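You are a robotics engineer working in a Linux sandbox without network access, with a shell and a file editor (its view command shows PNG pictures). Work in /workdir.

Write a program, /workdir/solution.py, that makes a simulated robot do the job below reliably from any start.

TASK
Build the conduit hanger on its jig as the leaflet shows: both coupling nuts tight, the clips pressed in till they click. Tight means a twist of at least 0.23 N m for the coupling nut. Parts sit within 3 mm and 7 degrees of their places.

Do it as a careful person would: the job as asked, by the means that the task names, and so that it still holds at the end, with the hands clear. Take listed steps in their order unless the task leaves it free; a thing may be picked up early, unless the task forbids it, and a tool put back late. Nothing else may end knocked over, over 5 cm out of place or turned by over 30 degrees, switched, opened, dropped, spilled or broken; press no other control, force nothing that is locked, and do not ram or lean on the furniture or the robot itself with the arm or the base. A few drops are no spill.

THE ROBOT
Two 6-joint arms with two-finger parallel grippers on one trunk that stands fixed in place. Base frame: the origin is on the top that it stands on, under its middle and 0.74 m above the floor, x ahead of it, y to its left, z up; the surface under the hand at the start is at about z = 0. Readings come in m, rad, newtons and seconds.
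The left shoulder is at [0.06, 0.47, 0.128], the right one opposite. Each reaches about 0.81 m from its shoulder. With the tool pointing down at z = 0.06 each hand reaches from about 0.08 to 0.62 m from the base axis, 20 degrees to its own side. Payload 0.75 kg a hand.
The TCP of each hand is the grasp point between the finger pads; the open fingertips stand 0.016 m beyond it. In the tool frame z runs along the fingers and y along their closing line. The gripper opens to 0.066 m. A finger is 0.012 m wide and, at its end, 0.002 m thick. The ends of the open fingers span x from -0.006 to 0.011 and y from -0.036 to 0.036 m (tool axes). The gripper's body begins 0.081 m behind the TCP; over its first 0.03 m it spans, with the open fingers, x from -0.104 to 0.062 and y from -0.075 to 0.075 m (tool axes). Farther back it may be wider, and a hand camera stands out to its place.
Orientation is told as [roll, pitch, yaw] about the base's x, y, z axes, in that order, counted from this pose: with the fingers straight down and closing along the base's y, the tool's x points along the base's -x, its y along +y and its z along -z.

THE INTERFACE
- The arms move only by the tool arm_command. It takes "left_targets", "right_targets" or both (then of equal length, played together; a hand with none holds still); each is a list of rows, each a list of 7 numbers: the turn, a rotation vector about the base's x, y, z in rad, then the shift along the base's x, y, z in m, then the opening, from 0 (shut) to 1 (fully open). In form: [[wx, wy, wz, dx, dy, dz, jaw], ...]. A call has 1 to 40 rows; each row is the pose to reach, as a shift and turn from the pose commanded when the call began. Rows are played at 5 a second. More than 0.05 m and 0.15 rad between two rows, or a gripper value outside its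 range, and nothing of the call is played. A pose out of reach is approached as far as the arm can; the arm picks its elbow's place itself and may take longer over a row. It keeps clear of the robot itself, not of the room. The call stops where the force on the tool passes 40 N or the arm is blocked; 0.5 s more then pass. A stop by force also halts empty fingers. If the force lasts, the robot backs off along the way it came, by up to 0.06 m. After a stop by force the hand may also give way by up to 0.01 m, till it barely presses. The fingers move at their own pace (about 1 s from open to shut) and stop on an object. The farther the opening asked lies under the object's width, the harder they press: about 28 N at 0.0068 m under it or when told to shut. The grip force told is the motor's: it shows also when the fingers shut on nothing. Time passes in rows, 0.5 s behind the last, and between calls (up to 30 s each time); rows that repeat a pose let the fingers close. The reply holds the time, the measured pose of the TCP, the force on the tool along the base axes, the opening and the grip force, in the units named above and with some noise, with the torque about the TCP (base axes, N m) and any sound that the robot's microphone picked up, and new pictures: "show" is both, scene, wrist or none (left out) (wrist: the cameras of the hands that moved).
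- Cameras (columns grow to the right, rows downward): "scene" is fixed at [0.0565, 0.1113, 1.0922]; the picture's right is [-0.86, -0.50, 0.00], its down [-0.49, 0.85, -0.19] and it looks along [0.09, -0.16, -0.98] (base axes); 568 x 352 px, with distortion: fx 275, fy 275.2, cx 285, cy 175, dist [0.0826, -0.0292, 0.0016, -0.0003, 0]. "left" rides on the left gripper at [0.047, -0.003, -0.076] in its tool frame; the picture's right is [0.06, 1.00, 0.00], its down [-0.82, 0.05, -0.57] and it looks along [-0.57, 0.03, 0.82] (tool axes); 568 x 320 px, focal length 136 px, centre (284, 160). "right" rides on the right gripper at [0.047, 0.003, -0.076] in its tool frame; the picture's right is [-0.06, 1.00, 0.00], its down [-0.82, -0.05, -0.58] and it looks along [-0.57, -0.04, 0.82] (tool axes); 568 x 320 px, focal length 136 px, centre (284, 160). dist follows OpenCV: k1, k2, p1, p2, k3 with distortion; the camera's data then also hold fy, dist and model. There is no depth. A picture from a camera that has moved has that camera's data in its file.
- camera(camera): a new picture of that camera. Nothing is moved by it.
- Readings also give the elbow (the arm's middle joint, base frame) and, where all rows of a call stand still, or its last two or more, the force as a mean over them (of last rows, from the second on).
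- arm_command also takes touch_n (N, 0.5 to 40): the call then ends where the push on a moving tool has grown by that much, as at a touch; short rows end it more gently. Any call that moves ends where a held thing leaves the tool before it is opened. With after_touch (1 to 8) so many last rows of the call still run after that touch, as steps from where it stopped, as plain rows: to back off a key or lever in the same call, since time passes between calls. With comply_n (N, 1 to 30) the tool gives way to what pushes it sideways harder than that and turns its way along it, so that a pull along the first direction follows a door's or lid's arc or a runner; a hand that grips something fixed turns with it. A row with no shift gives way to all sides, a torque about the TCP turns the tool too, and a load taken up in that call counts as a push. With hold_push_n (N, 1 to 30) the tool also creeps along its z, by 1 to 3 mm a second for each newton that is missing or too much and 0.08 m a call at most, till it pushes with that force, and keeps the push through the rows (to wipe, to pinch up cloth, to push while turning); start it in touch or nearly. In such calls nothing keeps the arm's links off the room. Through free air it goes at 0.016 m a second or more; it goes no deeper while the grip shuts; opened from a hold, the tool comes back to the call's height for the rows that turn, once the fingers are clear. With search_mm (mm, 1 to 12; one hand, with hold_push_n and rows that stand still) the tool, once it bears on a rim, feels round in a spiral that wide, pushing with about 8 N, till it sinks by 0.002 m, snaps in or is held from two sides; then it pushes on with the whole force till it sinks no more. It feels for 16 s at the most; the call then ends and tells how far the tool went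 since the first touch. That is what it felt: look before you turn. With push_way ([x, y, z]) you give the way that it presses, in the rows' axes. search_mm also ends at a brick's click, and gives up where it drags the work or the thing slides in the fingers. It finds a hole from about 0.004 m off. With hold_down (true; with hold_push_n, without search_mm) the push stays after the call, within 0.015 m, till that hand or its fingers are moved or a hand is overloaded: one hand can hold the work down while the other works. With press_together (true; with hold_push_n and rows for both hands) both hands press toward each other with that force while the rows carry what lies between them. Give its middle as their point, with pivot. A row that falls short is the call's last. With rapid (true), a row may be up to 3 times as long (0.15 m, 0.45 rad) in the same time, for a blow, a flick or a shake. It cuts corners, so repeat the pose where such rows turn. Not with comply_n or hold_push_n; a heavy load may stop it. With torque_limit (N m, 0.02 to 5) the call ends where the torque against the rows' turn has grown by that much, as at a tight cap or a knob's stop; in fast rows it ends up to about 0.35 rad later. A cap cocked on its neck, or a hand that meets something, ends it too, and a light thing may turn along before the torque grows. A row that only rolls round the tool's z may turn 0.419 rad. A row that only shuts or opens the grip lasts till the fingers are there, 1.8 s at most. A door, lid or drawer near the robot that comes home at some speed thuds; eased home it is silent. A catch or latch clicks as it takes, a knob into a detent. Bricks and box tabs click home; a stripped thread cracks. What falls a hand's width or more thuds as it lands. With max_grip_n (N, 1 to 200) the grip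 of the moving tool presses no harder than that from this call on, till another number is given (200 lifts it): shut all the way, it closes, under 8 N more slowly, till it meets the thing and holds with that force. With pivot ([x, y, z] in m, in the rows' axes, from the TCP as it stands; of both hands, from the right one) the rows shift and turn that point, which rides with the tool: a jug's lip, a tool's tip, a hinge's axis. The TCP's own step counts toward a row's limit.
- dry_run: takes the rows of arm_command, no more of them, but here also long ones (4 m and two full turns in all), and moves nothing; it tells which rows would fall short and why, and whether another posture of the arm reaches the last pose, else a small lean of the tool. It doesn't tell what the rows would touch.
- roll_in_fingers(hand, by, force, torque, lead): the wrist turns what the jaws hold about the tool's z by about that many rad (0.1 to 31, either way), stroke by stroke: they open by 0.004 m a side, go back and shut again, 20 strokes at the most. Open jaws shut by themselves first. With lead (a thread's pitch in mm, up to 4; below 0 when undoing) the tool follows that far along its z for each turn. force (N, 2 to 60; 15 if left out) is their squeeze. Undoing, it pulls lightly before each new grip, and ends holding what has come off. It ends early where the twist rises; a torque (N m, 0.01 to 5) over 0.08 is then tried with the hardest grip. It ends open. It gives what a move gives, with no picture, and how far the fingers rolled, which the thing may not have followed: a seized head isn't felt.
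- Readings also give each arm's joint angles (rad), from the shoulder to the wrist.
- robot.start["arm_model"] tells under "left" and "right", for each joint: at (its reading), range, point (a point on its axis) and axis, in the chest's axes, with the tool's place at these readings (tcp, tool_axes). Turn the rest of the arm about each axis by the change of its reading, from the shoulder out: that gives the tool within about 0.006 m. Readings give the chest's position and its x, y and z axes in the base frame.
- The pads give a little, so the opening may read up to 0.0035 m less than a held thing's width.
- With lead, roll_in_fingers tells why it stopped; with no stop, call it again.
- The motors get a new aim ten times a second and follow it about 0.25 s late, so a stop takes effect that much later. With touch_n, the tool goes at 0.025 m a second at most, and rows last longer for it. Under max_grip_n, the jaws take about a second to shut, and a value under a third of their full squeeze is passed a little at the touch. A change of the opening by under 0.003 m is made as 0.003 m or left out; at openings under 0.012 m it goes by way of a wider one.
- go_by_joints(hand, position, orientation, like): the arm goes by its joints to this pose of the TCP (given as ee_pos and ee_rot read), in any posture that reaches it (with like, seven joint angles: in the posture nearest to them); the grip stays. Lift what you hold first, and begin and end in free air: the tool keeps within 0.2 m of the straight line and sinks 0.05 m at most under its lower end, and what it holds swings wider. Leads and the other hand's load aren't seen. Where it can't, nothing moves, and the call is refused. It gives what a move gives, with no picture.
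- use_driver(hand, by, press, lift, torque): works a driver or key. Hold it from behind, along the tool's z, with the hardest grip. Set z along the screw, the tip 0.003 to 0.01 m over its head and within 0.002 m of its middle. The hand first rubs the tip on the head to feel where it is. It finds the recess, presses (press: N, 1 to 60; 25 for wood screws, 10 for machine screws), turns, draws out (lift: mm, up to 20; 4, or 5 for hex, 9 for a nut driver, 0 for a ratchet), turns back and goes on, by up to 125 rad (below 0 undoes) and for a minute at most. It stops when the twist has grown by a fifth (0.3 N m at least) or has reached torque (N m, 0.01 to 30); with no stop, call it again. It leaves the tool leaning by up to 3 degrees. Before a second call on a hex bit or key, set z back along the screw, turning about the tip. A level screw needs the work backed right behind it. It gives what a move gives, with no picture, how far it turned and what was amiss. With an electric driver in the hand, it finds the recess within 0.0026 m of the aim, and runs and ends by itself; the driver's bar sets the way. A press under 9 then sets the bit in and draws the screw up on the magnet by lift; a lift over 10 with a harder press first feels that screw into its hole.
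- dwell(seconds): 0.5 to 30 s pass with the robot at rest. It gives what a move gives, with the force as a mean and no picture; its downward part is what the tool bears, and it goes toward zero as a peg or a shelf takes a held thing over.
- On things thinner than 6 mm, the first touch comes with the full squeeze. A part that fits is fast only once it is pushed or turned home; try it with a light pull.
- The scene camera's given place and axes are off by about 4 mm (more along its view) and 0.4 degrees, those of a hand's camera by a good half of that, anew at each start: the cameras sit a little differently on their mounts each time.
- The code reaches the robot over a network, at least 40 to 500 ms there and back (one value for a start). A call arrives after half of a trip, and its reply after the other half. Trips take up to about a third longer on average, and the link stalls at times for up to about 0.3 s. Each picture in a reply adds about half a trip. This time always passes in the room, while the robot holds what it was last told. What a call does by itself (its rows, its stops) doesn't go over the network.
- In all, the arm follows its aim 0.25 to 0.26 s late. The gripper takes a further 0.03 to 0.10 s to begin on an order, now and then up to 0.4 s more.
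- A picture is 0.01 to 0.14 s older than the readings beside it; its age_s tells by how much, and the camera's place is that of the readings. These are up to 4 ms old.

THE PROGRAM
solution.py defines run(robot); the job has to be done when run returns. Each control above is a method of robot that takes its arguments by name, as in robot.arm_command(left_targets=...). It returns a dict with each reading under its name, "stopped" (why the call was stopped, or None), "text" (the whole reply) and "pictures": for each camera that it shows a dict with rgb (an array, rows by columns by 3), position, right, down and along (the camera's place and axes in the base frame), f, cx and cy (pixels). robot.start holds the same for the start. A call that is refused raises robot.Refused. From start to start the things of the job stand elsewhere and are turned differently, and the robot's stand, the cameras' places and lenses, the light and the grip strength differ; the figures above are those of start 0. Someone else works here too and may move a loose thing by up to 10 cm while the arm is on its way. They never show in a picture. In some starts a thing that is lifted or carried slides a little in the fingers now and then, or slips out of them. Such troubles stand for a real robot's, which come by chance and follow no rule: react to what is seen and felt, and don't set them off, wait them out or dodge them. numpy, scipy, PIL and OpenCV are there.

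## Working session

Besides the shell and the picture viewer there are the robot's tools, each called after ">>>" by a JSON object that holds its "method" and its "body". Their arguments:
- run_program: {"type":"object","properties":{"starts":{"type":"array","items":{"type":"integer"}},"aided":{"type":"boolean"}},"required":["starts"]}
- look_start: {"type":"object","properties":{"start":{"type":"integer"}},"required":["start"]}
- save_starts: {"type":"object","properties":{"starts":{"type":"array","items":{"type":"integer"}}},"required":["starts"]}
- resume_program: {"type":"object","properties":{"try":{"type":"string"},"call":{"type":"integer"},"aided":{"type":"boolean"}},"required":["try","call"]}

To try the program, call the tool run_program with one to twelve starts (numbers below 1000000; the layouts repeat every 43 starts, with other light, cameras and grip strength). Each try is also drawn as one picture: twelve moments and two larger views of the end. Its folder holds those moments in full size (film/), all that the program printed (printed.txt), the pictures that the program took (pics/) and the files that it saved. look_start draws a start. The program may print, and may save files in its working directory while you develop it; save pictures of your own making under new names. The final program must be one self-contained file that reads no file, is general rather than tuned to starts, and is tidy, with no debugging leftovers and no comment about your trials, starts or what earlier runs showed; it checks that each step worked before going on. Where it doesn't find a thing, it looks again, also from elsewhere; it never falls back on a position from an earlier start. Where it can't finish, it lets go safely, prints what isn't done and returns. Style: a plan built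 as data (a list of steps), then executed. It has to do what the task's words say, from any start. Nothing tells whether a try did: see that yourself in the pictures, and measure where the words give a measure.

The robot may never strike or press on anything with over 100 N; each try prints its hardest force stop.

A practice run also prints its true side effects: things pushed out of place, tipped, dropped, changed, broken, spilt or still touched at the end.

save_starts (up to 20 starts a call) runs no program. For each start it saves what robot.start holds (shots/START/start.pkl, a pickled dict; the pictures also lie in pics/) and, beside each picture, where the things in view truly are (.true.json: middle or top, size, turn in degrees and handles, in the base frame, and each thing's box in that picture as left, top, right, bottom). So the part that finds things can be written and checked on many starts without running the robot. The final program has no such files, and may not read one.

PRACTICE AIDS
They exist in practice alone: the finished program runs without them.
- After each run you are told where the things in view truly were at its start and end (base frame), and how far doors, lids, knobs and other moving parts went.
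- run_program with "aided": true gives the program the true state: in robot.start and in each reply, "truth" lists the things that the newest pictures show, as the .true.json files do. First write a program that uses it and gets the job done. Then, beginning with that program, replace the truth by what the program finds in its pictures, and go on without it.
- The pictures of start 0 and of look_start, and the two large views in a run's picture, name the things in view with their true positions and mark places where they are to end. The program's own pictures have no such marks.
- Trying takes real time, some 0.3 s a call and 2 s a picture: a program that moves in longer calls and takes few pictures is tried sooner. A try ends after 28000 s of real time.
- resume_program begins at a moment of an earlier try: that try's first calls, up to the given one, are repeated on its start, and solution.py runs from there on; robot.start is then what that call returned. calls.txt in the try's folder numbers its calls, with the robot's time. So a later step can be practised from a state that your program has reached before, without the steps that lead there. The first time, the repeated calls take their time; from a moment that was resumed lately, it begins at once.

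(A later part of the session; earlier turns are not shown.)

```bash
cd /workdir; cat src/i_handling* src/j_fitting*
```

```text
# ---------------------------------------------------------------- picking up and putting down

FIRM_GRASP = np.diag(np.r_[np.array([0.7, 2, 0.7]) * DEG, np.array([1.3, 0.4, 1.3]) * MM] ** 2)
SLIPPED_GRASP = np.diag(np.r_[np.array([2.5, 10, 5]) * DEG, np.array([4, 0.6, 4]) * MM] ** 2)
PADS = np.array([PAD_MIDDLE, 0, TIP - 5 * MM])
FLOORS = [0.0, 8 * MM, 16 * MM]


def soundest(fits):
    """Of fits with ever wider doubts, the first, unless a later one is clearly better."""
    margin = 0.9 / np.sqrt(fits[0].count + 10)
    return fits[np.argmax([fit.support - margin * index ** 0.3 for index, fit in enumerate(fits)])]


def look_alikes(kind):
    names = next(names for names, _ in SEARCHES if kind.name in names)
    return [kind] + [KINDS[name] for name in names if name != kind.name]


def resting_place(arm, bench):
    """A pose on the bare table in which this arm can leave the part as it holds it now; askew only if need be."""
    kind, relief = arm.held.kind, Relief(bench, arm.held)
    turns = [(rest @ twin @ inverse(arm.grasp) @ frame(rot_y(lean)), 15 * abs(lean)) for rest in kind.rests[:2]
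             for twin in kind.twins for lean in np.radians([0, 15, -15, 30, -30, 45, -45])] + [(arm.pose, 12.0)]
    tools, costs = map(np.array, zip(*[(frame(yaw @ turn[:3, :3]), cost) for turn, cost in turns if turn[2, 2] < 0.1
                                       for yaw in turns_about_z(12)]))
    spots = np.repeat(bench.free_spots(relief), len(tools), 0)
    tools, costs = np.resize(tools, (len(spots), 4, 4)), np.resize(costs, len(spots))
    corners = placed(tools @ arm.grasp, kind.solid.corners)
    tools[:, :3, 3] = np.c_[spots - corners[..., :2].mean(1), -corners[..., 2].min(1)]
    covered = relief.doubtful[cells(placed(tools @ arm.grasp, kind.skin))].max(1) > 0
    costs += (posture_cost(arm, tools, arm.gap) + posture_cost(arm, shift(z=0.03) @ tools, arm.gap) + 3 * tools[:, 2, 2]
              + relief.cost(shift(z=4 * MM) @ tools, arm.gap + SPARE_GAP).clip(0, 60) + 20 * covered
              + 3 * np.linalg.norm(tools[:, :3, 3] - arm.pose[:3, 3], axis=1))
    return tools[costs.argmin()] @ arm.grasp


class Handler(Surveyor):
    """Studies loose parts, picks them up and puts them down."""

    def identify(self, pictures, part):
        """What close pictures show at a part's last known place: (likeness, part)."""
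        bench, place = self.bench, part.middle
        views = [picture.without(bench.known_things(part.kind.solid.ink)) for picture in pictures]
        floors = bench.floors(place, [max(0.0, part.bottom), *FLOORS])
        likeness, found = recognise(views, look_alikes(part.kind), place, 14 * MM, bench, floors)
        fits = [refit(pictures, found, (0.3, 3, 1, 1.5), bench)]
        for _ in range(2):
            fits.append(refit(pictures, Part(found.kind, soundest(fits).pose), (9, 5, 1.5, 2.5), bench))
        note(' study', found.kind.name, 'rest', found.kind.tilts(found.pose).argmin(), '%.2f' % likeness, np.array([f.support * 100 for f in fits]), step_to(soundest(fits).pose, found.pose) * 1e3, Part(found.kind, soundest(fits).pose).middle * 1e3, (found.middle - place) * 1e3)
        found.pose, found.support = soundest(fits).pose, soundest(fits).support
        return likeness + found.support - fits[0].support, found

    def study(self, part):
        """Pin a loose part down from two close looks; if it is not there, look for it."""
        bench, name, place = self.bench, part.kind.name, part.middle
        pictures = self.two_looks(place)
        bench.parts.remove(part)
        likeness, found = self.identify(pictures, part)
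        if likeness > LEAST_LIKENESS:
            if not bench.missing(found.kind.name):
                bench.parts = [other for other in bench.parts if other.kind is not found.kind or other.fitted]
            part.kind, part.studied, part.support = found.kind, True, found.support
            part.rest_at(found.pose)
            bench.parts.append(part)
            if part.askew or part.bottom > 3 * MM:
                bench.mind_ground(part)
            note(tell=part)
        else:
            bench.misleading |= np.linalg.norm(PLACES - place[:2], axis=2) < 12 * MM
        if part.kind.name != name or not part.studied:
            self.look_around(place)
            raise Trouble('no %s lies where one was seen' % name)

    def go_straight(self, arm, goal, pace=12 * MM, **options):
        self.move(arm, arm.line(goal, pace=pace), **options)

    def approach(self, arm, goal, away, **options):
        """Draw back a little and come to a pose again, so that the joints' friction always acts the same way."""
        back = shift(*away * 7 * MM) @ goal
        self.move(arm, arm.line(back, pace=8 * MM) + arm.line(goal, back, pace=4 * MM), **options)

    def headroom(self, part, pose):
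        """How far above a pose a part clears everything beneath it."""
        skin = carry(pose, part.kind.skin)
        return max(0.0, Relief(self.bench, part).wide[cells(skin)].max() - skin[:, 2].min())

    def close_at(self, arm, tool):
        """Move the open fingers in to a pose and, if they get there, shut them; returns their miss in tool axes."""
        self.go_straight(arm, tool, touch_n=14)
        for allowed in np.array([1.4, 1.7, 2, 2.5]) * MM:
            if length(step_to(tool, arm.pose)[3:]) > allowed:
                note('a%.1f' % (length(step_to(tool, arm.pose)[3:]) * 1e3), end=' ')
                self.approach(arm, tool, -tool[:3, 2], touch_n=14)
        short = step_to(tool, arm.pose)[3:] @ tool[:3, :3]
        note('short', short * 1e3, 'push %.0f' % arm.push, end=' ')
        if length(short) < 4 * MM:
            arm.set_jaws(0)
        note('gap %.1f' % (arm.gap * 1e3), 'N %.0f' % arm.reply[arm.side + '_gripper_force'])
        return short

    def take(self, part, transfer):
        """Grip a part and lift it."""
        arm, tool = transfer.arm, transfer.tool
        arm.opening, part.pose, part.studied = transfer.opening, tool @ transfer.grasp, False
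        self.travel(arm, tool @ shift(z=-BACK_OFF), show='wrist')
        fit = refit([arm.picture()], part, (0.3, 3, 2.5, 0.8), self.bench)
        note(' take', arm.side, 'pitch %.0f w %.0f' % (np.degrees(np.arcsin(-tool[2, 0])), transfer.width * 1e3), 'final' * int(transfer.final), '%.2f %d' % (fit.support, fit.count), step_to(fit.pose, part.pose)[2:] * 1e3, end=' ')
        if fit.support < min(LEAST_SUPPORT * (2 if part.kind.long else 1), part.support / 2):
            raise Trouble('the %s has moved' % part.kind.name)
        part.rest_at(fit.pose)
        tool = part.pose @ inverse(transfer.grasp)
        with arm.trying(tool):
            short = self.close_at(arm, tool)
            if not (EMPTY_GAP if transfer.skewed else transfer.width - 4.5 * MM) < arm.gap < transfer.width + 2.5 * MM:
                self.back_off(arm, transfer.width)
                raise Trouble('the fingers did not close well on the %s' % part.kind.name)
        arm.held = part
        arm.grasp = arm.first_grasp = shift(*short * [1, 0, 1]) @ transfer.grasp
        self.go_straight(arm, shift(z=max(20 * MM, self.headroom(part, part.pose) + 5 * MM)) @ arm.pose, rest=1)

    def see_held(self, arm, picture, goal):
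        """Find how the held part sits between the fingers; it may have slid or turned so that a goal is barred."""
        solid, others, fits = arm.held.kind.solid, self.bench.items(arm.held), []
        view = picture.without([item for item in others if item[0].ink == solid.ink and item[0].radius < 0.1])
        for grasp, doubt in ((arm.first_grasp, FIRM_GRASP), (arm.grasp, FIRM_GRASP), (arm.grasp, SLIPPED_GRASP)):
            pose = arm.pose @ grasp
            spread = spread_about(doubt, arm.pose[:3, :3], carry(arm.pose, PADS), pose[:3, 3])
            spread[:3, :3] += np.outer(pose[:3, 2], pose[:3, 2]) * (2 * arm.held.kind.yaw_doubt) ** 2
            fits.append(Fit([view], [(solid, ALONE)], pose, spread, others))
        fit = soundest(fits)
        note('  held %.2f %.2f %.2f #%d %d' % (*[f.support for f in fits], fits.index(fit), fit.count), step_to(inverse(arm.pose) @ fit.pose, arm.first_grasp) * 1e3, end=' ')
        if fit.support > LEAST_SUPPORT:
            arm.grasp = inverse(arm.pose) @ fit.pose
        tools = shift(z=4 * MM) @ [goal @ inverse(arm.grasp)]
        if length(step_to(arm.grasp, arm.first_grasp)[:3]) > 6 * DEG and np.isinf(
                posture_cost(arm, tools, arm.gap) + Relief(self.bench, arm.held).cost(tools, arm.gap)).any():
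            raise Trouble('the %s has turned in the fingers' % arm.held.kind.name)
        return fit.support > LEAST_SUPPORT

    def hover(self, arm, pose, tolerance=0.6 * MM):
        """Bring the held part to a pose from above, again and again till it comes to rest near enough."""
        for attempt in range(10):
            self.approach(arm, pose @ inverse(arm.grasp), UP)
            miss = step_to(pose, arm.pose @ arm.grasp)
            aside = length(miss[3:5]) + 0.6 * min(arm.held.kind.reach, HALF_SPAN) * abs(miss[2])
            note('h%.1f' % (1e3 * aside), end=' ')
            if aside < tolerance + 0.1 * MM * attempt and abs(miss[5]) < 2.5 * MM:
                break

    def lower(self, arm, pose, firmness=6.0, deepest=6 * MM):
        """Feel the held part down toward a pose; returns how far above that it came to bear."""
        def height():
            return (arm.pose @ arm.grasp)[2, 3] - pose[2, 3]
        free, first = arm.push, height()
        aimed = first
        while aimed > -deepest and arm.push - free < firmness:
            step = 7 * MM if 10 * MM < aimed < first - 11 * MM else 2.5 * MM
            self.heed(arm, arm.sink(step))
            aimed -= step
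        note('lower %.1f aimed %.1f push %.0f>%.0f' % (height() * 1e3, aimed * 1e3, free, arm.push), step_to(arm.pose @ arm.grasp, pose)[2:5] * 1e3)
        return height()

    def back_off(self, arm, width):
        """Open the fingers around something this wide and draw them away."""
        arm.relax()
        arm.set_jaws(width + SPARE_GAP)
        self.go_straight(arm, arm.pose @ shift(z=-BACK_OFF), show='wrist', learn=False)

    def let_go(self, arm, pose):
        """Release the held part at a pose, and take a picture of it."""
        arm.held.pose, arm.held = pose, None
        self.back_off(arm, arm.gap)
        return arm.picture()

    def put_down(self, arm, pose=None):
        """Leave the held part on the table: at a planned pose if nothing is in the way there, else wherever it suits."""
        part, planned = arm.held, pose is not None
        part.pose = pose = pose if planned else resting_place(arm, self.bench)
        self.travel(arm, shift(z=20 * MM) @ pose @ inverse(arm.grasp), show='wrist')
        seen = self.see_held(arm, arm.picture(), pose)
        with arm.trying(pose @ inverse(arm.grasp)):
            self.hover(arm, shift(z=(5 if seen else 20) * MM) @ pose, 3 * MM)
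            if self.lower(arm, pose, 5.0, (3 if seen else 15) * MM) > 4 * MM and planned and seen:
                self.bench.mind_ground(part)
                self.go_straight(arm, shift(z=20 * MM) @ arm.pose, learn=False)
                raise Trouble('something lies where the %s was to be put down' % part.kind.name)
        fit = refit([self.let_go(arm, pose)], part, (0.3, 4, 2, 0.5), self.bench)
        note('  left %.2f' % fit.support, step_to(fit.pose, pose)[2:] * 1e3)
        part.studied, part.support = fit.support > 0.3 and not part.askew, fit.support
        part.rest_at(fit.pose if part.studied else pose)
        note(tell=part)

    def plan_transfer(self, part, goals, aside):
        """The best next pick and place among those whose grip the arm can really get to."""
        for _ in range(12):
            transfer = next_transfer(self.arms, self.bench, part, goals, aside)
            arm, tool = transfer.arm, transfer.tool
            arm.opening = transfer.opening
            if self.can_go(arm, tool @ shift(z=-BACK_OFF), tool, shift(z=20 * MM) @ tool):
                return transfer
            note('(no reach)', end=' ')
            arm.shunned.append(tool)
        raise Trouble('no hand gets to the %s' % part.kind.name)

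    def fetch(self, part, goals, aside=False):
        """Regrip a part till a hand holds it as its place needs, or just move it aside; returns the last transfer."""
        for _ in range(5):
            if not part.studied:
                self.study(part)
            transfer = self.plan_transfer(part, goals, aside)
            self.take(part, transfer)
            if not transfer.final:
                self.put_down(transfer.arm, transfer.target)
            if transfer.final or aside:
                return transfer
        raise Trouble('the %s did not come to lie as planned' % part.kind.name)

    def empty_hands(self):
        """Set down what a hand still holds, and look for what has slipped out of it."""
        for arm in self.arms:
            if arm.held and arm.gap > EMPTY_GAP:
                self.put_down(arm)
            elif arm.held:
                self.bench.parts.remove(arm.held)
                arm.held = None
                self.look_around(arm.pose[:3, 3] * [1, 1, 0])


# ---------------------------------------------------------------- fitting the parts

FLAT, NUT_WIDTH = np.pi / 3, 17 * MM
RUN_DOWN = (25.0, 63.0)
TIGHT, TWIST_AIM = 0.23, 0.36
HARDEST_PRESS = 35.0


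def dithered(pose, kind, attempt):
    """Poses that spiral out from this one, and turn a little to and fro."""
    angle, radius = 2.4 * attempt, 0.6 * MM * np.sqrt(attempt)
    turn = (0, 1, -1)[attempt % 3] * kind.yaw_doubt * np.sqrt(attempt)
    return nudged(pose, np.r_[0, 0, turn, radius * np.cos(angle), radius * np.sin(angle), 0])


def in_place(kind, pose, goal):
    """Whether a part's pose is as good as its goal."""
    misses = np.array([step_to(pose @ twin, goal) for twin in kind.twins])
    return ((np.linalg.norm(misses[:, 3:5], axis=1) < 3.5 * MM) & (abs(misses[:, 5]) < 3 * MM)
            & (np.linalg.norm(misses[:, :3], axis=1) < min(7 * DEG, 3 * MM / kind.reach))).any()


def yaw_of(tool):
    return np.arctan2(-tool[1, 0], -tool[0, 0])


class Fitter(Handler):
    """Brings a held part to its seat on the jig and fastens it there."""

    def sight_seat(self, arm, target, doubt):
        """Where a picture shows the held part's seat, going by what is on the jig near it."""
        bench, part, picture = self.bench, arm.held, arm.picture()
        if not self.see_held(arm, picture, target):
            raise Trouble('the %s sits oddly in the fingers' % part.kind.name)
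        near, others = [], [(part.kind.solid, arm.pose @ arm.grasp)]
        for solid, pose in bench.pockets() + bench.fitted():
            if length((pose - target)[:2, 3]) < max(solid.radius, part.kind.reach):
                near.append((solid, inverse(target) @ pose))
            else:
                others.append((solid, pose))
        spread = posture_spread(picture, target[:3, 3]) * doubt * (3 if part.kind.long else 1)
        fit = Fit([picture], near, target, spread, others)
        note('seat %.2f %d' % (fit.support, fit.count), step_to(fit.pose, target)[2:] * 1e3)
        return fit.pose if fit.support > LEAST_SUPPORT else target

    def seat(self, arm, target, entry):
        """Lower the held part to a pose, trying round about where it catches; returns that pose as seen."""
        part = arm.held
        self.travel(arm, shift(z=max(self.headroom(part, target), entry) + 12 * MM) @ target @ inverse(arm.grasp), show='wrist')
        seen = self.sight_seat(arm, target, 3)
        for attempt in range(10):
            self.go_straight(arm, shift(z=entry + 6 * MM) @ seen @ inverse(arm.grasp), 6 * MM, show='wrist')
            seen = self.sight_seat(arm, target, 3 + attempt)
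            if part.kind.threaded and not self.in_line(arm):
                raise Trouble('the nut is not in line with the wrist')
            aimed = dithered(seen, part.kind, 0 if part.kind.threaded else attempt)
            self.hover(arm, shift(z=entry + 3 * MM) @ aimed)
            height = self.lower(arm, aimed, 6 + 0.5 * attempt)
            if height < -4.5 * MM:
                raise Trouble('the %s met nothing at its seat' % part.kind.name)
            aside = length(step_to(arm.pose @ arm.grasp, seen)[3:5])
            if height < 3.5 * MM and not (part.kind.threaded and aside > (1.3 + 0.1 * attempt) * MM):
                return seen
        raise Trouble('the %s would not go in' % part.kind.name)

    def sits(self, part, pictures):
        """Whether pictures show a part at the pose that it is meant to have."""
        fits = [refit(pictures, part, doubts, self.bench) for doubts in ((0.5, 2, 1, 0.7), (4, 5, 2.5, 3))]
        fit = soundest(fits)
        note('  sits %.2f %.2f %d' % (fits[0].support, fits[1].support, fit.count), step_to(fit.pose, part.pose) * 1e3)
        return fit.support > 1.5 * LEAST_SUPPORT and in_place(part.kind, fit.pose, part.pose)

    def press_home(self, arm):
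        """Push the held clip down ever harder till it clicks; returns whether it did."""
        for _ in range(16):
            if arm.clicked or length(arm.reply[arm.side + '_wrist_force']) > HARDEST_PRESS:
                break
            moved = arm.sink(2 * MM)
            note('%.0f' % arm.push, end=' ')
            self.heed(arm, moved or arm.clicked)
        note('click' * arm.clicked)
        return arm.clicked

    def roll_range(self, arm, place):
        """The widest span of the wrist's roll that is free with the fingers down over a place."""
        tool, rolls = tool_pose(place), np.linspace(-2.65, 2.65, 54)
        tools = np.array([tool @ frame(rot_z(roll - arm.joints(tool)[5])) for roll in rolls])
        free = np.isfinite(posture_cost(arm, tools, 30 * MM) + Relief(self.bench, arm.held).cost(tools, 30 * MM))
        runs = ndimage.label(free)[0]
        span = rolls[runs == np.bincount(runs, free).argmax()]
        if not free.any() or np.ptp(span) < 2 * FLAT:
            raise Trouble('the wrist has no room to turn the nut')
        return span[0], span[-1]

    @staticmethod
    def in_line(arm):
        middle = carry(arm.grasp, arm.held.kind.solid.centre)
        return length(middle[:2]) < 2.8 * MM and length(arm.grasp[:2, 2]) < 5 * DEG

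    def regrip_nut(self, arm, seat, roll, flats=None, offset=0.0):
        """Let go of the nut and grip it anew on its flats, with the wrist's roll near a reading.

        The flats are given as a yaw of the tool that suits them. With an offset the nut lies deeper in the pads.
        """
        flats = yaw_of(arm.pose) if flats is None else flats
        flats -= FLAT * np.trunc((roll - arm.q[5]) / FLAT + 0.1 * np.sign(roll - arm.q[5]))
        tool = tool_pose(seat[:3, 3] + UP * NUT_GRIP, flats) @ shift(-offset)
        nut = frame(rot_z(flats - np.pi / 2), seat[:3, 3])
        arm.grasp = inverse(tool) @ nut
        arm.relax()
        arm.set_jaws(30 * MM)
        for _ in range(3):
            try:
                if not arm.anchored:
                    self.go_straight(arm, shift(z=30 * MM) @ arm.pose, learn=False)
                    arm.anchor()
                self.heed(arm, arm.roll(arm.joints(tool)[5] - arm.q[5], 0.39))
                self.hover(arm, nut, (0.7 if offset else 1.2) * MM)
                break
            except Trouble as trouble:
                print('Taking hold of the nut again: %s.' % trouble)
        arm.set_jaws(0)
        note('g%.1f' % (arm.gap * 1e3), end=' ')
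        if abs(arm.gap - NUT_WIDTH) > 3.5 * MM:
            raise Trouble('the nut came off the bolt')

    def turn_nut(self, arm, seat, span, angle):
        """Turn the held nut stroke by stroke by an angle, or till it resists: (how far it went, its running twist)."""
        first, last = span if angle > 0 else span[::-1]
        turned, twists = 0.0, []
        while True:
            before = arm.q[5]
            stroke = min(angle - turned, FLAT * np.trunc((last - before) / FLAT + 0.1 * np.sign(angle)), key=abs)
            free = arm.roll(stroke, 0.3, torque_limit=0.15 if angle > 0 else 0.5)
            turned += arm.q[5] - before
            note('[%.1f %.2f %.0f]' % (turned, arm.twist, arm.push), end=' ')
            if not free or abs(angle - turned) < 0.1:
                return turned, np.median(twists or [0.05])
            twists.append(arm.twist)
            self.regrip_nut(arm, seat, first)
            self.heed(arm, arm.sink(1.5 * MM))

    def twist_nut(self, arm, aim):
        """Twist the held nut in small steps up to a torque or till the fingers give: (torque borne, its flats)."""
        twists, narrowest, flats = [0.0], arm.gap, yaw_of(arm.pose)
        while len(twists) < 40 and min(twists[-2:]) < aim and arm.gap < narrowest + 0.9 * MM and arm.roll(0.035, 0.1):
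            twists.append(arm.twist)
            if arm.gap < narrowest + 0.2 * MM:
                narrowest, flats = min(narrowest, arm.gap), yaw_of(arm.pose) + 0.06
            note('%.2f/%.1f' % (arm.twist, arm.gap * 1e3), end=' ')
        note()
        return np.convolve(twists, [0.5, 0.5]).max(), flats

    def screw_tight(self, arm, seat, span):
        """Run the held nut down the bolt and tighten it; returns the twist that it bore."""
        turned, friction = self.turn_nut(arm, seat, span, RUN_DOWN[1])
        note()
        if not RUN_DOWN[0] < turned < RUN_DOWN[1] - 0.2:
            self.regrip_nut(arm, seat, span[1])
            self.turn_nut(arm, seat, span, -turned - 2 * np.pi)
            self.go_straight(arm, shift(z=25 * MM) @ arm.pose)
            raise Trouble('the nut did not run down its thread')
        twists, flats = [], None
        for offset in np.array([2.5, 3.2, 1.8, 2.5, 3.2, 1.2]) * MM:
            self.regrip_nut(arm, seat, span[0] + 0.4 * np.ptp(span), flats, offset)
            twist, flats = self.twist_nut(arm, friction + TWIST_AIM)
            twists.append(twist - friction)
            if max(twists) > TIGHT + 0.11 - 0.02 * len(twists):
                break
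        return max(twists)
```

```bash
cd /workdir; cat src/k_job* src/h_survey*
```

```text
# ---------------------------------------------------------------- the job

# A step names a part and its seat, in mm: the place along the jig, the height, how far short of that the lowering
# ends, and how far above there the part first meets its neighbours. Last comes the method that fits it.
Step = collections.namedtuple('Step', 'part along height short entry method')

PLAN = [
    Step('bolt', -125, 18.0, 0.0, 6.4, 'lay'),
    Step('bolt', 125, 18.0, 0.0, 6.4, 'lay'),
    Step('square washer', -125, 24.4, 2.7, 39.0, 'lay'),
    Step('square washer', 125, 24.4, 2.7, 39.0, 'lay'),
    Step('strut', 0, 30.4, 0.0, 16.6, 'lay'),
    Step('saddle washer', -125, 40.8, 0.0, 14.6, 'lay'),
    Step('saddle washer', 125, 40.8, 0.0, 14.6, 'lay'),
    Step('coupling nut', -125, 56.8, 8.2, 1.0, 'screw'),
    Step('coupling nut', 125, 56.8, 8.2, 1.0, 'screw'),
    Step('small clip', -75, 43.4, 0.5, 7.5, 'press'),
    Step('large clip', -25, 43.4, 0.5, 7.5, 'press'),
    Step('large clip', 25, 43.4, 0.5, 7.5, 'press'),
    Step('small clip', 75, 43.4, 0.5, 7.5, 'press'),
]
MOST_TRIES = 17


def describe(step):
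    return 'the %s at %+d mm' % (step.part, step.along)


class Builder(Fitter):
    """Works through the plan, and tries a step again where it did not work."""

    def __init__(self, robot):
        super().__init__(robot)
        self.done, self.doubts = {}, []

    def goal(self, step):
        return self.bench.jig @ shift(step.along * MM, 0, step.height * MM)

    def goals(self, step):
        """The poses to which a step's part may be lowered; a nut may come at any turn."""
        turns = (0, 20, 40) if KINDS[step.part].threaded else (0,)
        return [self.goal(step) @ frame(rot_z(turn * DEG), UP * step.short * MM) for turn in turns]

    def loose(self, name=None):
        return [part for part in self.bench.parts if not part.fitted and name in (None, part.kind.name)]

    def move_aside(self, part):
        self.fetch(part, self.goals(next(step for step in PLAN if step.part == part.kind.name)), aside=True)

    def grip_cost(self, part, others):
        """How hard a part is to pick up among these others."""
        bench = copy.copy(self.bench)
        bench.parts = others
        return first_grips(self.arms, part, Relief(bench, part)).costs.min()

    def make_room(self):
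        """Move those parts aside that the growing hanger would keep the hands from."""
        for part in self.loose():
            last = max(index for index, step in enumerate(PLAN) if step.part == part.kind.name)
            hanger = [Part(KINDS[step.part], self.goal(step)) for step in PLAN[:last]]
            note(part.kind.name[:3], '%.1f %.1f' % (self.grip_cost(part, self.bench.parts), self.grip_cost(part, hanger)), end='; ')
            if part in self.bench.parts and self.grip_cost(part, hanger) > self.grip_cost(part, self.bench.parts) + 3:
                try:
                    self.move_aside(part)
                except Trouble as trouble:
                    print('A %s was not moved aside: %s.' % (part.kind.name, trouble))
                    self.empty_hands()

    def choose(self, step):
        """The loose part to use for a step, closely studied."""
        if not self.loose(step.part):
            self.search(step.part)
        part = min(self.loose(step.part), key=lambda part: length(part.middle - self.goal(step)[:3, 3]) + 0.1 * part.tries)
        part.tries += 1
        if not part.studied:
            self.study(part)
        return part

    def unblock(self, part):
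        """If a loose neighbour keeps the hands from a part, move it aside."""
        if np.isinf(self.grip_cost(part, self.bench.parts)):
            for other in self.loose():
                rest = [each for each in self.bench.parts if each is not other]
                if not part.lies_on(other) and np.isfinite(self.grip_cost(part, rest)):
                    part.studied = False
                    self.move_aside(other)
                    return

    def inspect(self):
        """Look at the uppermost parts that lie unfastened on the jig, and undo the steps of any that are displaced."""
        for step, part in list(self.done.items()):
            covered = any(later.height > step.height and abs(later.along - step.along) * MM < max(part.kind.reach, other.kind.reach)
                          for later, other in self.done.items())
            if step.method == 'lay' and not covered and not self.sits(part, self.two_looks(part.middle)):
                print('Displaced: %s.' % describe(step))
                part.fitted = part.studied = False
                del self.done[step]

    def lay(self, arm, step, target):
        return shift(z=-step.short * MM) @ self.seat(arm, target, step.entry * MM)

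    def screw(self, arm, step, target):
        span = self.roll_range(arm, target[:3, 3] + UP * NUT_GRIP)
        turn = arm.joints(target @ inverse(arm.grasp))[5] - span[0]
        seat = self.lay(arm, step, nudged(target, np.r_[0, 0, turn, 0, 0, 0]))
        twist = self.screw_tight(arm, seat, span)
        print('The twist on %s came to %.2f N m.' % (describe(step), twist))
        if twist < TIGHT:
            self.doubts.append('%s may not be tight' % describe(step))
        return frame(rot_z(yaw_of(arm.pose) - np.pi / 2), seat[:3, 3])

    def press(self, arm, step, target):
        arm.clicked = False
        seat = self.lay(arm, step, target)
        if not self.press_home(arm):
            arm.relax()
            self.go_straight(arm, shift(z=20 * MM) @ arm.pose, learn=False)
            raise Trouble('it did not click')
        return seat

    def fit(self, part, step):
        """Fetch a part, fit it, let go and check how it sits."""
        self.unblock(part)
        transfer = self.fetch(part, self.goals(step))
        arm = transfer.arm
        picture = self.let_go(arm, getattr(self, step.method)(arm, step, transfer.target))
        if not arm.anchored:
            arm.anchor()
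        note(tell=part)
        if step.method == 'lay' and not self.sits(part, [picture, self.look_at(part.middle, [picture], arm)[1]]):
            raise Trouble('it does not sit in its place')

    def carry_out(self, step):
        part, goal = self.choose(step), self.goal(step)
        if step.method != 'lay' or not in_place(part.kind, part.pose, goal):
            self.fit(part, step)
        part.pose = frame(rot_z(yaw_of(part.pose)), goal[:3, 3]) if part.kind.threaded else goal
        part.fitted, self.done[step] = True, part

    def build(self):
        self.survey()
        self.make_room()
        tries = collections.Counter()
        while len(self.done) < len(PLAN):
            step = next(step for step in PLAN if step not in self.done)
            note(step=step, builder=self)
            tries[step] += 1
            if tries[step] > MOST_TRIES:
                raise Trouble('%s did not work out' % describe(step))
            try:
                self.empty_hands()
                if tries[step] % 3 == 0:
                    self.inspect()
                else:
                    self.carry_out(step)
            except (Trouble, ValueError) as trouble:
                note(trace=trouble)
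                print('Trouble with %s: %s.' % (describe(step), trouble))

    def withdraw(self):
        """Leave the hands empty and clear of the work."""
        for arm in self.arms:
            for _ in range(4):
                try:
                    if arm.held and arm.gap > EMPTY_GAP:
                        self.put_down(arm)
                    self.travel(arm, PARKING[arm.side])
                    break
                except Trouble as trouble:
                    print('Trouble withdrawing the %s arm: %s.' % (arm.side, trouble))


def run(robot):
    builder = Builder(robot)
    try:
        builder.build()
    except Trouble as trouble:
        print('Giving up: %s.' % trouble)
    builder.withdraw()
    left = [describe(step) for step in PLAN if step not in builder.done] + builder.doubts
    print('Not done: %s.' % '; '.join(left) if left else 'The hanger is built.')


# ---------------------------------------------------------------- surveying the table

SURVEY_VIEWS = [(0.22, 0.15, 35), (0.2, 0.15, 12), (0.25, 0.15, 0), (0.33, 0.15, -6), (0.37, 0.15, -22),
                (0.4, 0.42, -22), (0.35, 0.42, -4), (0.25, 0.42, 0), (0.22, 0.38, 18), (0.22, 0.34, 42)]
SURVEY_SHIFTS = [(0, 0, 0.19), (-0.02, -0.09, 0.17), (-0.04, 0.06, 0.22)]
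POCKETS = [(POCKET, shift(x)) for x in (-HALF_SPAN, HALF_SPAN)]
SEARCHES = [(['strut'], (300, 41)), (['saddle washer'], (42, 42)), (['square washer'], (38, 38)),
            (['small clip'], (30, 30)), (['large clip'], (36, 36)), (['bolt', 'coupling nut'], (16, 16))]


def mosaic(pictures, paint, height):
    """Blends one image from each picture onto a level plane over the map, trusting near and steep views most."""
    plane = np.array([[0, CELL, MAP_CORNER[0]], [CELL, 0, MAP_CORNER[1]], [0, 0, height], [0, 0, 1]])
    total, weights = 0, 5.0
    for picture in pictures:
        lens = np.array([[picture.focal, 0, picture.middle[0]], [0, picture.focal, picture.middle[1]], [0, 0, 1]])
        layers = np.dstack([paint(picture) * picture.free, picture.free]).astype(np.float32)
        layers = cv2.warpPerspective(layers, lens @ inverse(picture.pose)[:3] @ plane, MAP_SHAPE[::-1],
                                     flags=cv2.INTER_LINEAR | cv2.WARP_INVERSE_MAP)
        eye, along = picture.pose[:3, 3].astype(np.float32), picture.pose[:3, 2].astype(np.float32)
        x, y, z = PLACES[:, :1, 0] - eye[0], PLACES[:1, :, 1] - eye[1], np.float32(height - eye[2])
        weight = (x * along[0] + y * along[1] + z * along[2] > 0) * z ** 2 / (x ** 2 + y ** 2 + z ** 2) ** 3
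        total, weights = total + weight * layers[..., 0], weights + weight * layers[..., 1]
    return total / weights


def stand_out(image, inner, outer, yaws):
    """For each cell, how much more ink lies within an outline than in a rim around it, and the best yaw for that."""
    half = int(np.linalg.norm(outer, axis=1).max() * MM / CELL) + 1
    merit, turn, spectrum = np.full(MAP_SHAPE, -1.0), np.zeros(MAP_SHAPE), fft.rfft2(np.float32(image))
    for yaw in yaws:
        core, whole = (cv2.fillPoly(np.zeros((2 * half + 1,) * 2, np.float32), [np.int32(
            (outline @ rot_z(yaw)[1::-1, :2].T * MM / CELL + half).round())], 1) for outline in (inner, outer))
        kernel = fft.rfft2(core / core.sum() - (whole - core) / (whole - core).sum(), MAP_SHAPE)
        result = np.roll(fft.irfft2(spectrum * kernel.conj(), MAP_SHAPE), (half, half), (0, 1))
        merit, turn = np.maximum(merit, result), np.where(result > merit, yaw, turn)
    return merit, turn


def best_place(merit, turn, middle, half):
    """The best of stand_out's results within a box: (merit, pose)."""
    best = np.unravel_index(np.where((abs(PLACES - middle) < half).all(2), merit, -1).argmax(), MAP_SHAPE)
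    return merit[best], frame(rot_z(turn[best]), [*PLACES[best], 0])


def locate_jig(pictures):
    """The pose where the jig's two dark pockets match best: (merit, pose)."""
    patch = Patch(pictures, 'dark', [0.27, 0, TRAY_FLOOR], 0.44, 4 * MM)
    return max((patch.match(POCKETS, frame(rot_z(yaw), [0.27, 0, 0]), 0.26) for yaw in np.radians(np.arange(-180, 0, 6))),
               key=lambda guess: guess[0])


def sight_pocket(picture, pose):
    """A fit of the pocket that a camera, itself some degrees askew, shows near a pose; None if there is none."""
    middle, eye = carry(pose, [0, 0, TRAY_FLOOR]), picture.pose[:3, 3]
    reach = 0.02 + 0.15 * length(middle - eye)
    patch = Patch([picture], 'dark', middle, reach + 0.06, 2 * MM)
    if reach > 0.075 or not patch.views:
        return None
    merit, guess = max((patch.match([(POCKET, ALONE)], pose @ frame(rot_z(turn * DEG)), reach) for turn in (0, -7, 7)),
                       key=lambda guess: guess[0])
    middle, spread = carry(guess, [0, 0, TRAY_FLOOR]), spread_of(2.5, 3, 1.5, 1.5)
    spread[3:, 3:] += np.outer(middle - eye, middle - eye) * 0.05 ** 2
    fit = Fit([picture], [(POCKET, ALONE)], guess, spread_about(spread, np.eye(3), middle, guess[:3, 3]))
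    return fit if merit > 0.35 and fit.support > 0.22 and fit.count > 120 else None


def locate_leaflet(pictures):
    """The leaflet's pose, from the front edge of its white paper."""
    paper, front = mosaic(pictures, lambda picture: picture.ink('metal') / 255, 0), -LEAFLET_DEPTH / 2
    inner, outer = rectangle(100, LEAFLET_WIDTH, front + 50), rectangle(130, LEAFLET_WIDTH + 60, front + 35)
    merit, pose = best_place(*stand_out(paper, inner, outer, np.radians(np.arange(-30, 31, 1.5))), [0.65, 0], [0.2, 0.35])
    note('leaflet %.2f' % merit, pose[:2, 3] * 1e3)
    if merit < 0.15:
        raise Trouble('the leaflet was not found')
    return pose


def locate_holder(pictures):
    """A map of where the clip holder lies, from its two light rails."""
    light = mosaic(pictures, lambda picture: picture.tints()[2].clip(-0.3, 0.2), CLUTTER_HEIGHT)
    rails = np.vstack([rectangle(200, 13, 0, -14.5)[[3, 0, 1, 2, 3]], rectangle(200, 13, 0, 14.5)[[0, 1, 2, 3, 0]]])
    merit, pose = best_place(*stand_out(light, rails, rectangle(212, 56), np.radians(np.arange(0, 180, 1.5))), [0.32, 0], [0.3, 0.55])
    note('holder %.2f' % merit, pose[:2, 3] * 1e3)
    return footprint(carry(pose, np.c_[rectangle(203, 47) * MM, np.zeros(4)])) & (merit > 0.15)


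def locate_clutter(pictures):
    """A map of where outlines show that something lies, such as a holder or a tool."""
    edges = mosaic(pictures, Picture.edges, 10 * MM)
    busy = (edges > 0.02 + 2 * np.median(edges[abs(PLACES - [0.3, 0]).max(2) < 0.3])).astype(np.uint8)
    busy = cv2.morphologyEx(busy, cv2.MORPH_OPEN, np.ones((2, 2), np.uint8))
    return widened(1 - widened(busy, 14 * MM), 16 * MM) == 0


def inked_places(pictures, kind, size, barred, count):
    """The places where a blot of this kind's ink and about this size stands out most, each with a doubt."""
    height = kind.floor + 10 * MM
    ink = mosaic(pictures, lambda picture: picture.ink(kind.solid.ink) / 255, height)
    merit, _ = stand_out(ink, rectangle(*size), rectangle(size[0] + 30, size[1] + 30),
                         np.radians(np.arange(0, 180, 180 if size[0] == size[1] else 3)))
    merit[barred | (abs(PLACES - [0.32, 0]) > [0.42, 0.66]).any(2)] = 0
    for _ in range(count):
        peak = np.unravel_index(merit.argmax(), MAP_SHAPE)
        if merit[peak] < 0.1:
            return
        blots = ndimage.label(ink > 0.5 * merit[peak])[0]
        blot = (blots == blots[peak]) & (blots > 0)
        overlong = blot.any() and length(np.ptp(PLACES[blot], axis=0)) > (1.4 * size[0] + 60) * MM
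        merit[np.linalg.norm(PLACES - PLACES[peak], axis=2) < (12 + 0.7 * size[0]) * MM] = 0
        merit[blot] /= 2
        yield np.r_[PLACES[peak], height], 0.3 * overlong


def corrected(arm, pictures):
    """The pictures, placed by what is known of the arm's errors now."""
    for picture in pictures:
        picture.pose = arm.camera_at(picture.q, arm.errors)
    return pictures


def best_views(pictures, place, count=3):
    """The pictures that show a place largest."""
    def size(picture):
        around = place + spread_over((-0.015, 0.015, 3), (-0.015, 0.015, 3), (0, 0, 1))
        return picture.shows(picture.project(around)).mean() / length(picture.pose[:3, 3] - place)
    return sorted(pictures, key=size)[-count:]


class Surveyor(Looker):
    """Finds the jig, the arms' reading errors, the leaflet and the parts."""

    def sweep(self, arm, moved):
        """Pictures from high over this arm's half of the table."""
        pictures, arm.opening = [], FULL_GAP
        for x, y, pitch in SURVEY_VIEWS:
            try:
                self.travel(arm, tool_pose([x + moved[0], (y + moved[1]) * SIDE[arm.side], moved[2]], 0, pitch * DEG),
                            rest=2, show='wrist')
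                pictures.append(arm.picture())
            except Trouble as trouble:
                print('A survey view was left out: %s.' % trouble)
        return pictures

    def take_in(self, calibration, arm, pictures):
        """Extend the calibration by the pockets that these pictures show."""
        for picture, (_, offset) in itertools.product(pictures, POCKETS):
            fit = sight_pocket(picture, calibration.jig @ offset)
            if fit:
                calibration.add(arm, picture, fit, offset)
                note('%.2f/%.0f' % (fit.support, 1e3 * length(step_to(fit.pose, calibration.jig @ offset)[3:])), end=' ')
        calibration.solve()
        self.bench.jig = calibration.jig

    def close_views(self, arm, count=8):
        """Yields close pictures of the pockets, taken in postures as unlike as can be."""
        views, relief = [], Relief(self.bench)
        for _, pose in self.bench.pockets():
            tools, eyes = viewpoints(carry(pose, [0, 0, TRAY_FLOOR]))
            cost = posture_cost(arm, tools, FULL_GAP) + relief.cost(shift(z=-70 * MM) @ tools, FULL_GAP)
            views += list(tools[(cost < 1.6) & (np.linalg.norm(eyes, axis=1) < 0.19)])
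        q, chosen, apart = arm.joints(np.reshape(views, (-1, 4, 4))), [], np.full(len(views), np.inf)
        for _ in range(min(count, len(views))):
            chosen.append(apart.argmax())
            apart = np.minimum(apart, np.linalg.norm((q - q[chosen[-1]]) * [2, 2, 2, 1, 1.5, 0.6], axis=1))
        for index in sorted(chosen, key=lambda index: q[index, 5]):
            with contextlib.suppress(Trouble):
                self.travel(arm, views[index], rest=2, show='wrist')
                yield arm.picture()

    def polish(self, calibration, views):
        """Calibrate anew from fits of the whole jig, and check that the result explains enough of them."""
        calibration.sightings = []
        for arm, pictures in views.items():
            for picture in corrected(arm, pictures):
                fit = Fit([picture], POCKETS, calibration.jig, 12 * posture_spread(picture, calibration.jig[:3, 3]))
                if fit.support > 0.2 and fit.count > 120:
                    calibration.add(arm, picture, fit, ALONE)
                    note('%.2f' % fit.support, end=' ')
        calibration.solve()
        self.bench.jig = calibration.jig
        note('\ncalibration', np.linalg.norm(calibration.misses(calibration.values), axis=1), calibration.jig[:2, 3] * 1e3, *[arm.errors[:6] * 1e3 for arm in self.arms])
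        if min(map(calibration.agreeing, self.arms)) < 4:
            raise Trouble('an arm saw too little of the jig')

    def get_bearings(self, moved):
        """Calibrate both arms on the jig and place the leaflet; returns the survey's pictures."""
        def place_leaflet():
            pictures = [picture for arm in self.arms for picture in corrected(arm, sweeps[arm])]
            self.bench.stand_leaflet(locate_leaflet(pictures))
            return pictures
        self.bench = Bench()
        for arm in self.arms:
            arm.errors = np.zeros(len(ERROR_DOUBT))
        sweeps = {arm: self.sweep(arm, moved) for arm in self.arms}
        views = {arm: sweeps[arm][:5] for arm in self.arms}
        merit, rough = max(map(locate_jig, views.values()), key=lambda guess: guess[0])
        if merit < 0.2:
            raise Trouble('the jig was not found')
        calibration = Calibration(self.arms, rough)
        for arm in self.arms:
            self.take_in(calibration, arm, views[arm])
        place_leaflet()
        for arm in self.arms[::-1]:
            for picture in self.close_views(arm):
                views[arm].append(picture)
                self.take_in(calibration, arm, [picture])
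        self.polish(calibration, views)
        return place_leaflet()

    def spot_parts(self, pictures):
        """Add to the bench those parts, not yet accounted for, that the pictures show."""
        for names, size in SEARCHES:
            wanted, kinds = sum(map(self.bench.missing, names)), [KINDS[name] for name in names]
            if not wanted:
                continue
            views = [picture.without(self.bench.known_things(kinds[0].solid.ink)) for picture in pictures]
            finds = []
            for place, doubt in inked_places(views, kinds[0], size, self.bench.misleading, wanted + 3 * len(kinds) - 1):
                floors = self.bench.floors(place, [kinds[0].floor])
                likeness, part = recognise(best_views(views, place), kinds, place, 12 * MM, self.bench, floors)
                finds.append((likeness - doubt, part))
                note(' spot', part.kind.name, '%.2f %.2f' % (likeness, doubt), part.middle * 1e3)
            for likeness, part in sorted(finds, key=lambda find: -find[0]):
                apart = all(length(part.middle - other.middle) > 14 * MM for other in self.bench.parts)
                if likeness > LEAST_LIKENESS and apart and self.bench.missing(part.kind.name):
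                    self.bench.parts.append(part)

    def survey(self):
        for arm in self.arms:
            arm.anchor()
        for moved in SURVEY_SHIFTS:
            try:
                pictures = self.get_bearings(moved)
                break
            except Trouble as trouble:
                print('Surveying again: %s.' % trouble)
        else:
            raise Trouble('the work place could not be made out')
        self.spot_parts(pictures)
        views = [picture.without(self.bench.known_things() + self.bench.board()) for picture in pictures]
        self.bench.holder = locate_holder(views)
        self.bench.clutter = locate_clutter(views) | self.bench.holder
        for part in self.bench.parts:
            if part.bottom > 10 * MM:
                self.bench.mind_ground(part)
        note(pictures=pictures, looker=self)

    def look_around(self, place):
        """Look for missing parts from three sides of a place."""
        arm, pictures = None, []
        for _ in range(3):
            arm, picture = self.look_at(place, pictures, arm, nearest=0.23)
            pictures.append(picture)
        self.spot_parts(pictures)

    def search(self, name):
        """Look for a missing part all over the table; if that fails, look afresh for all loose parts."""
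        for attempt, moved in enumerate(SURVEY_SHIFTS[::-1]):
            pictures = [picture for arm in self.arms for picture in self.sweep(arm, moved)]
            if attempt:
                self.bench.parts = [part for part in self.bench.parts if part.fitted]
                self.bench.misleading[:] = False
            self.spot_parts(pictures)
            if any(part.kind.name == name and not part.fitted for part in self.bench.parts):
                return
        raise Trouble('no %s can be found' % name)
```

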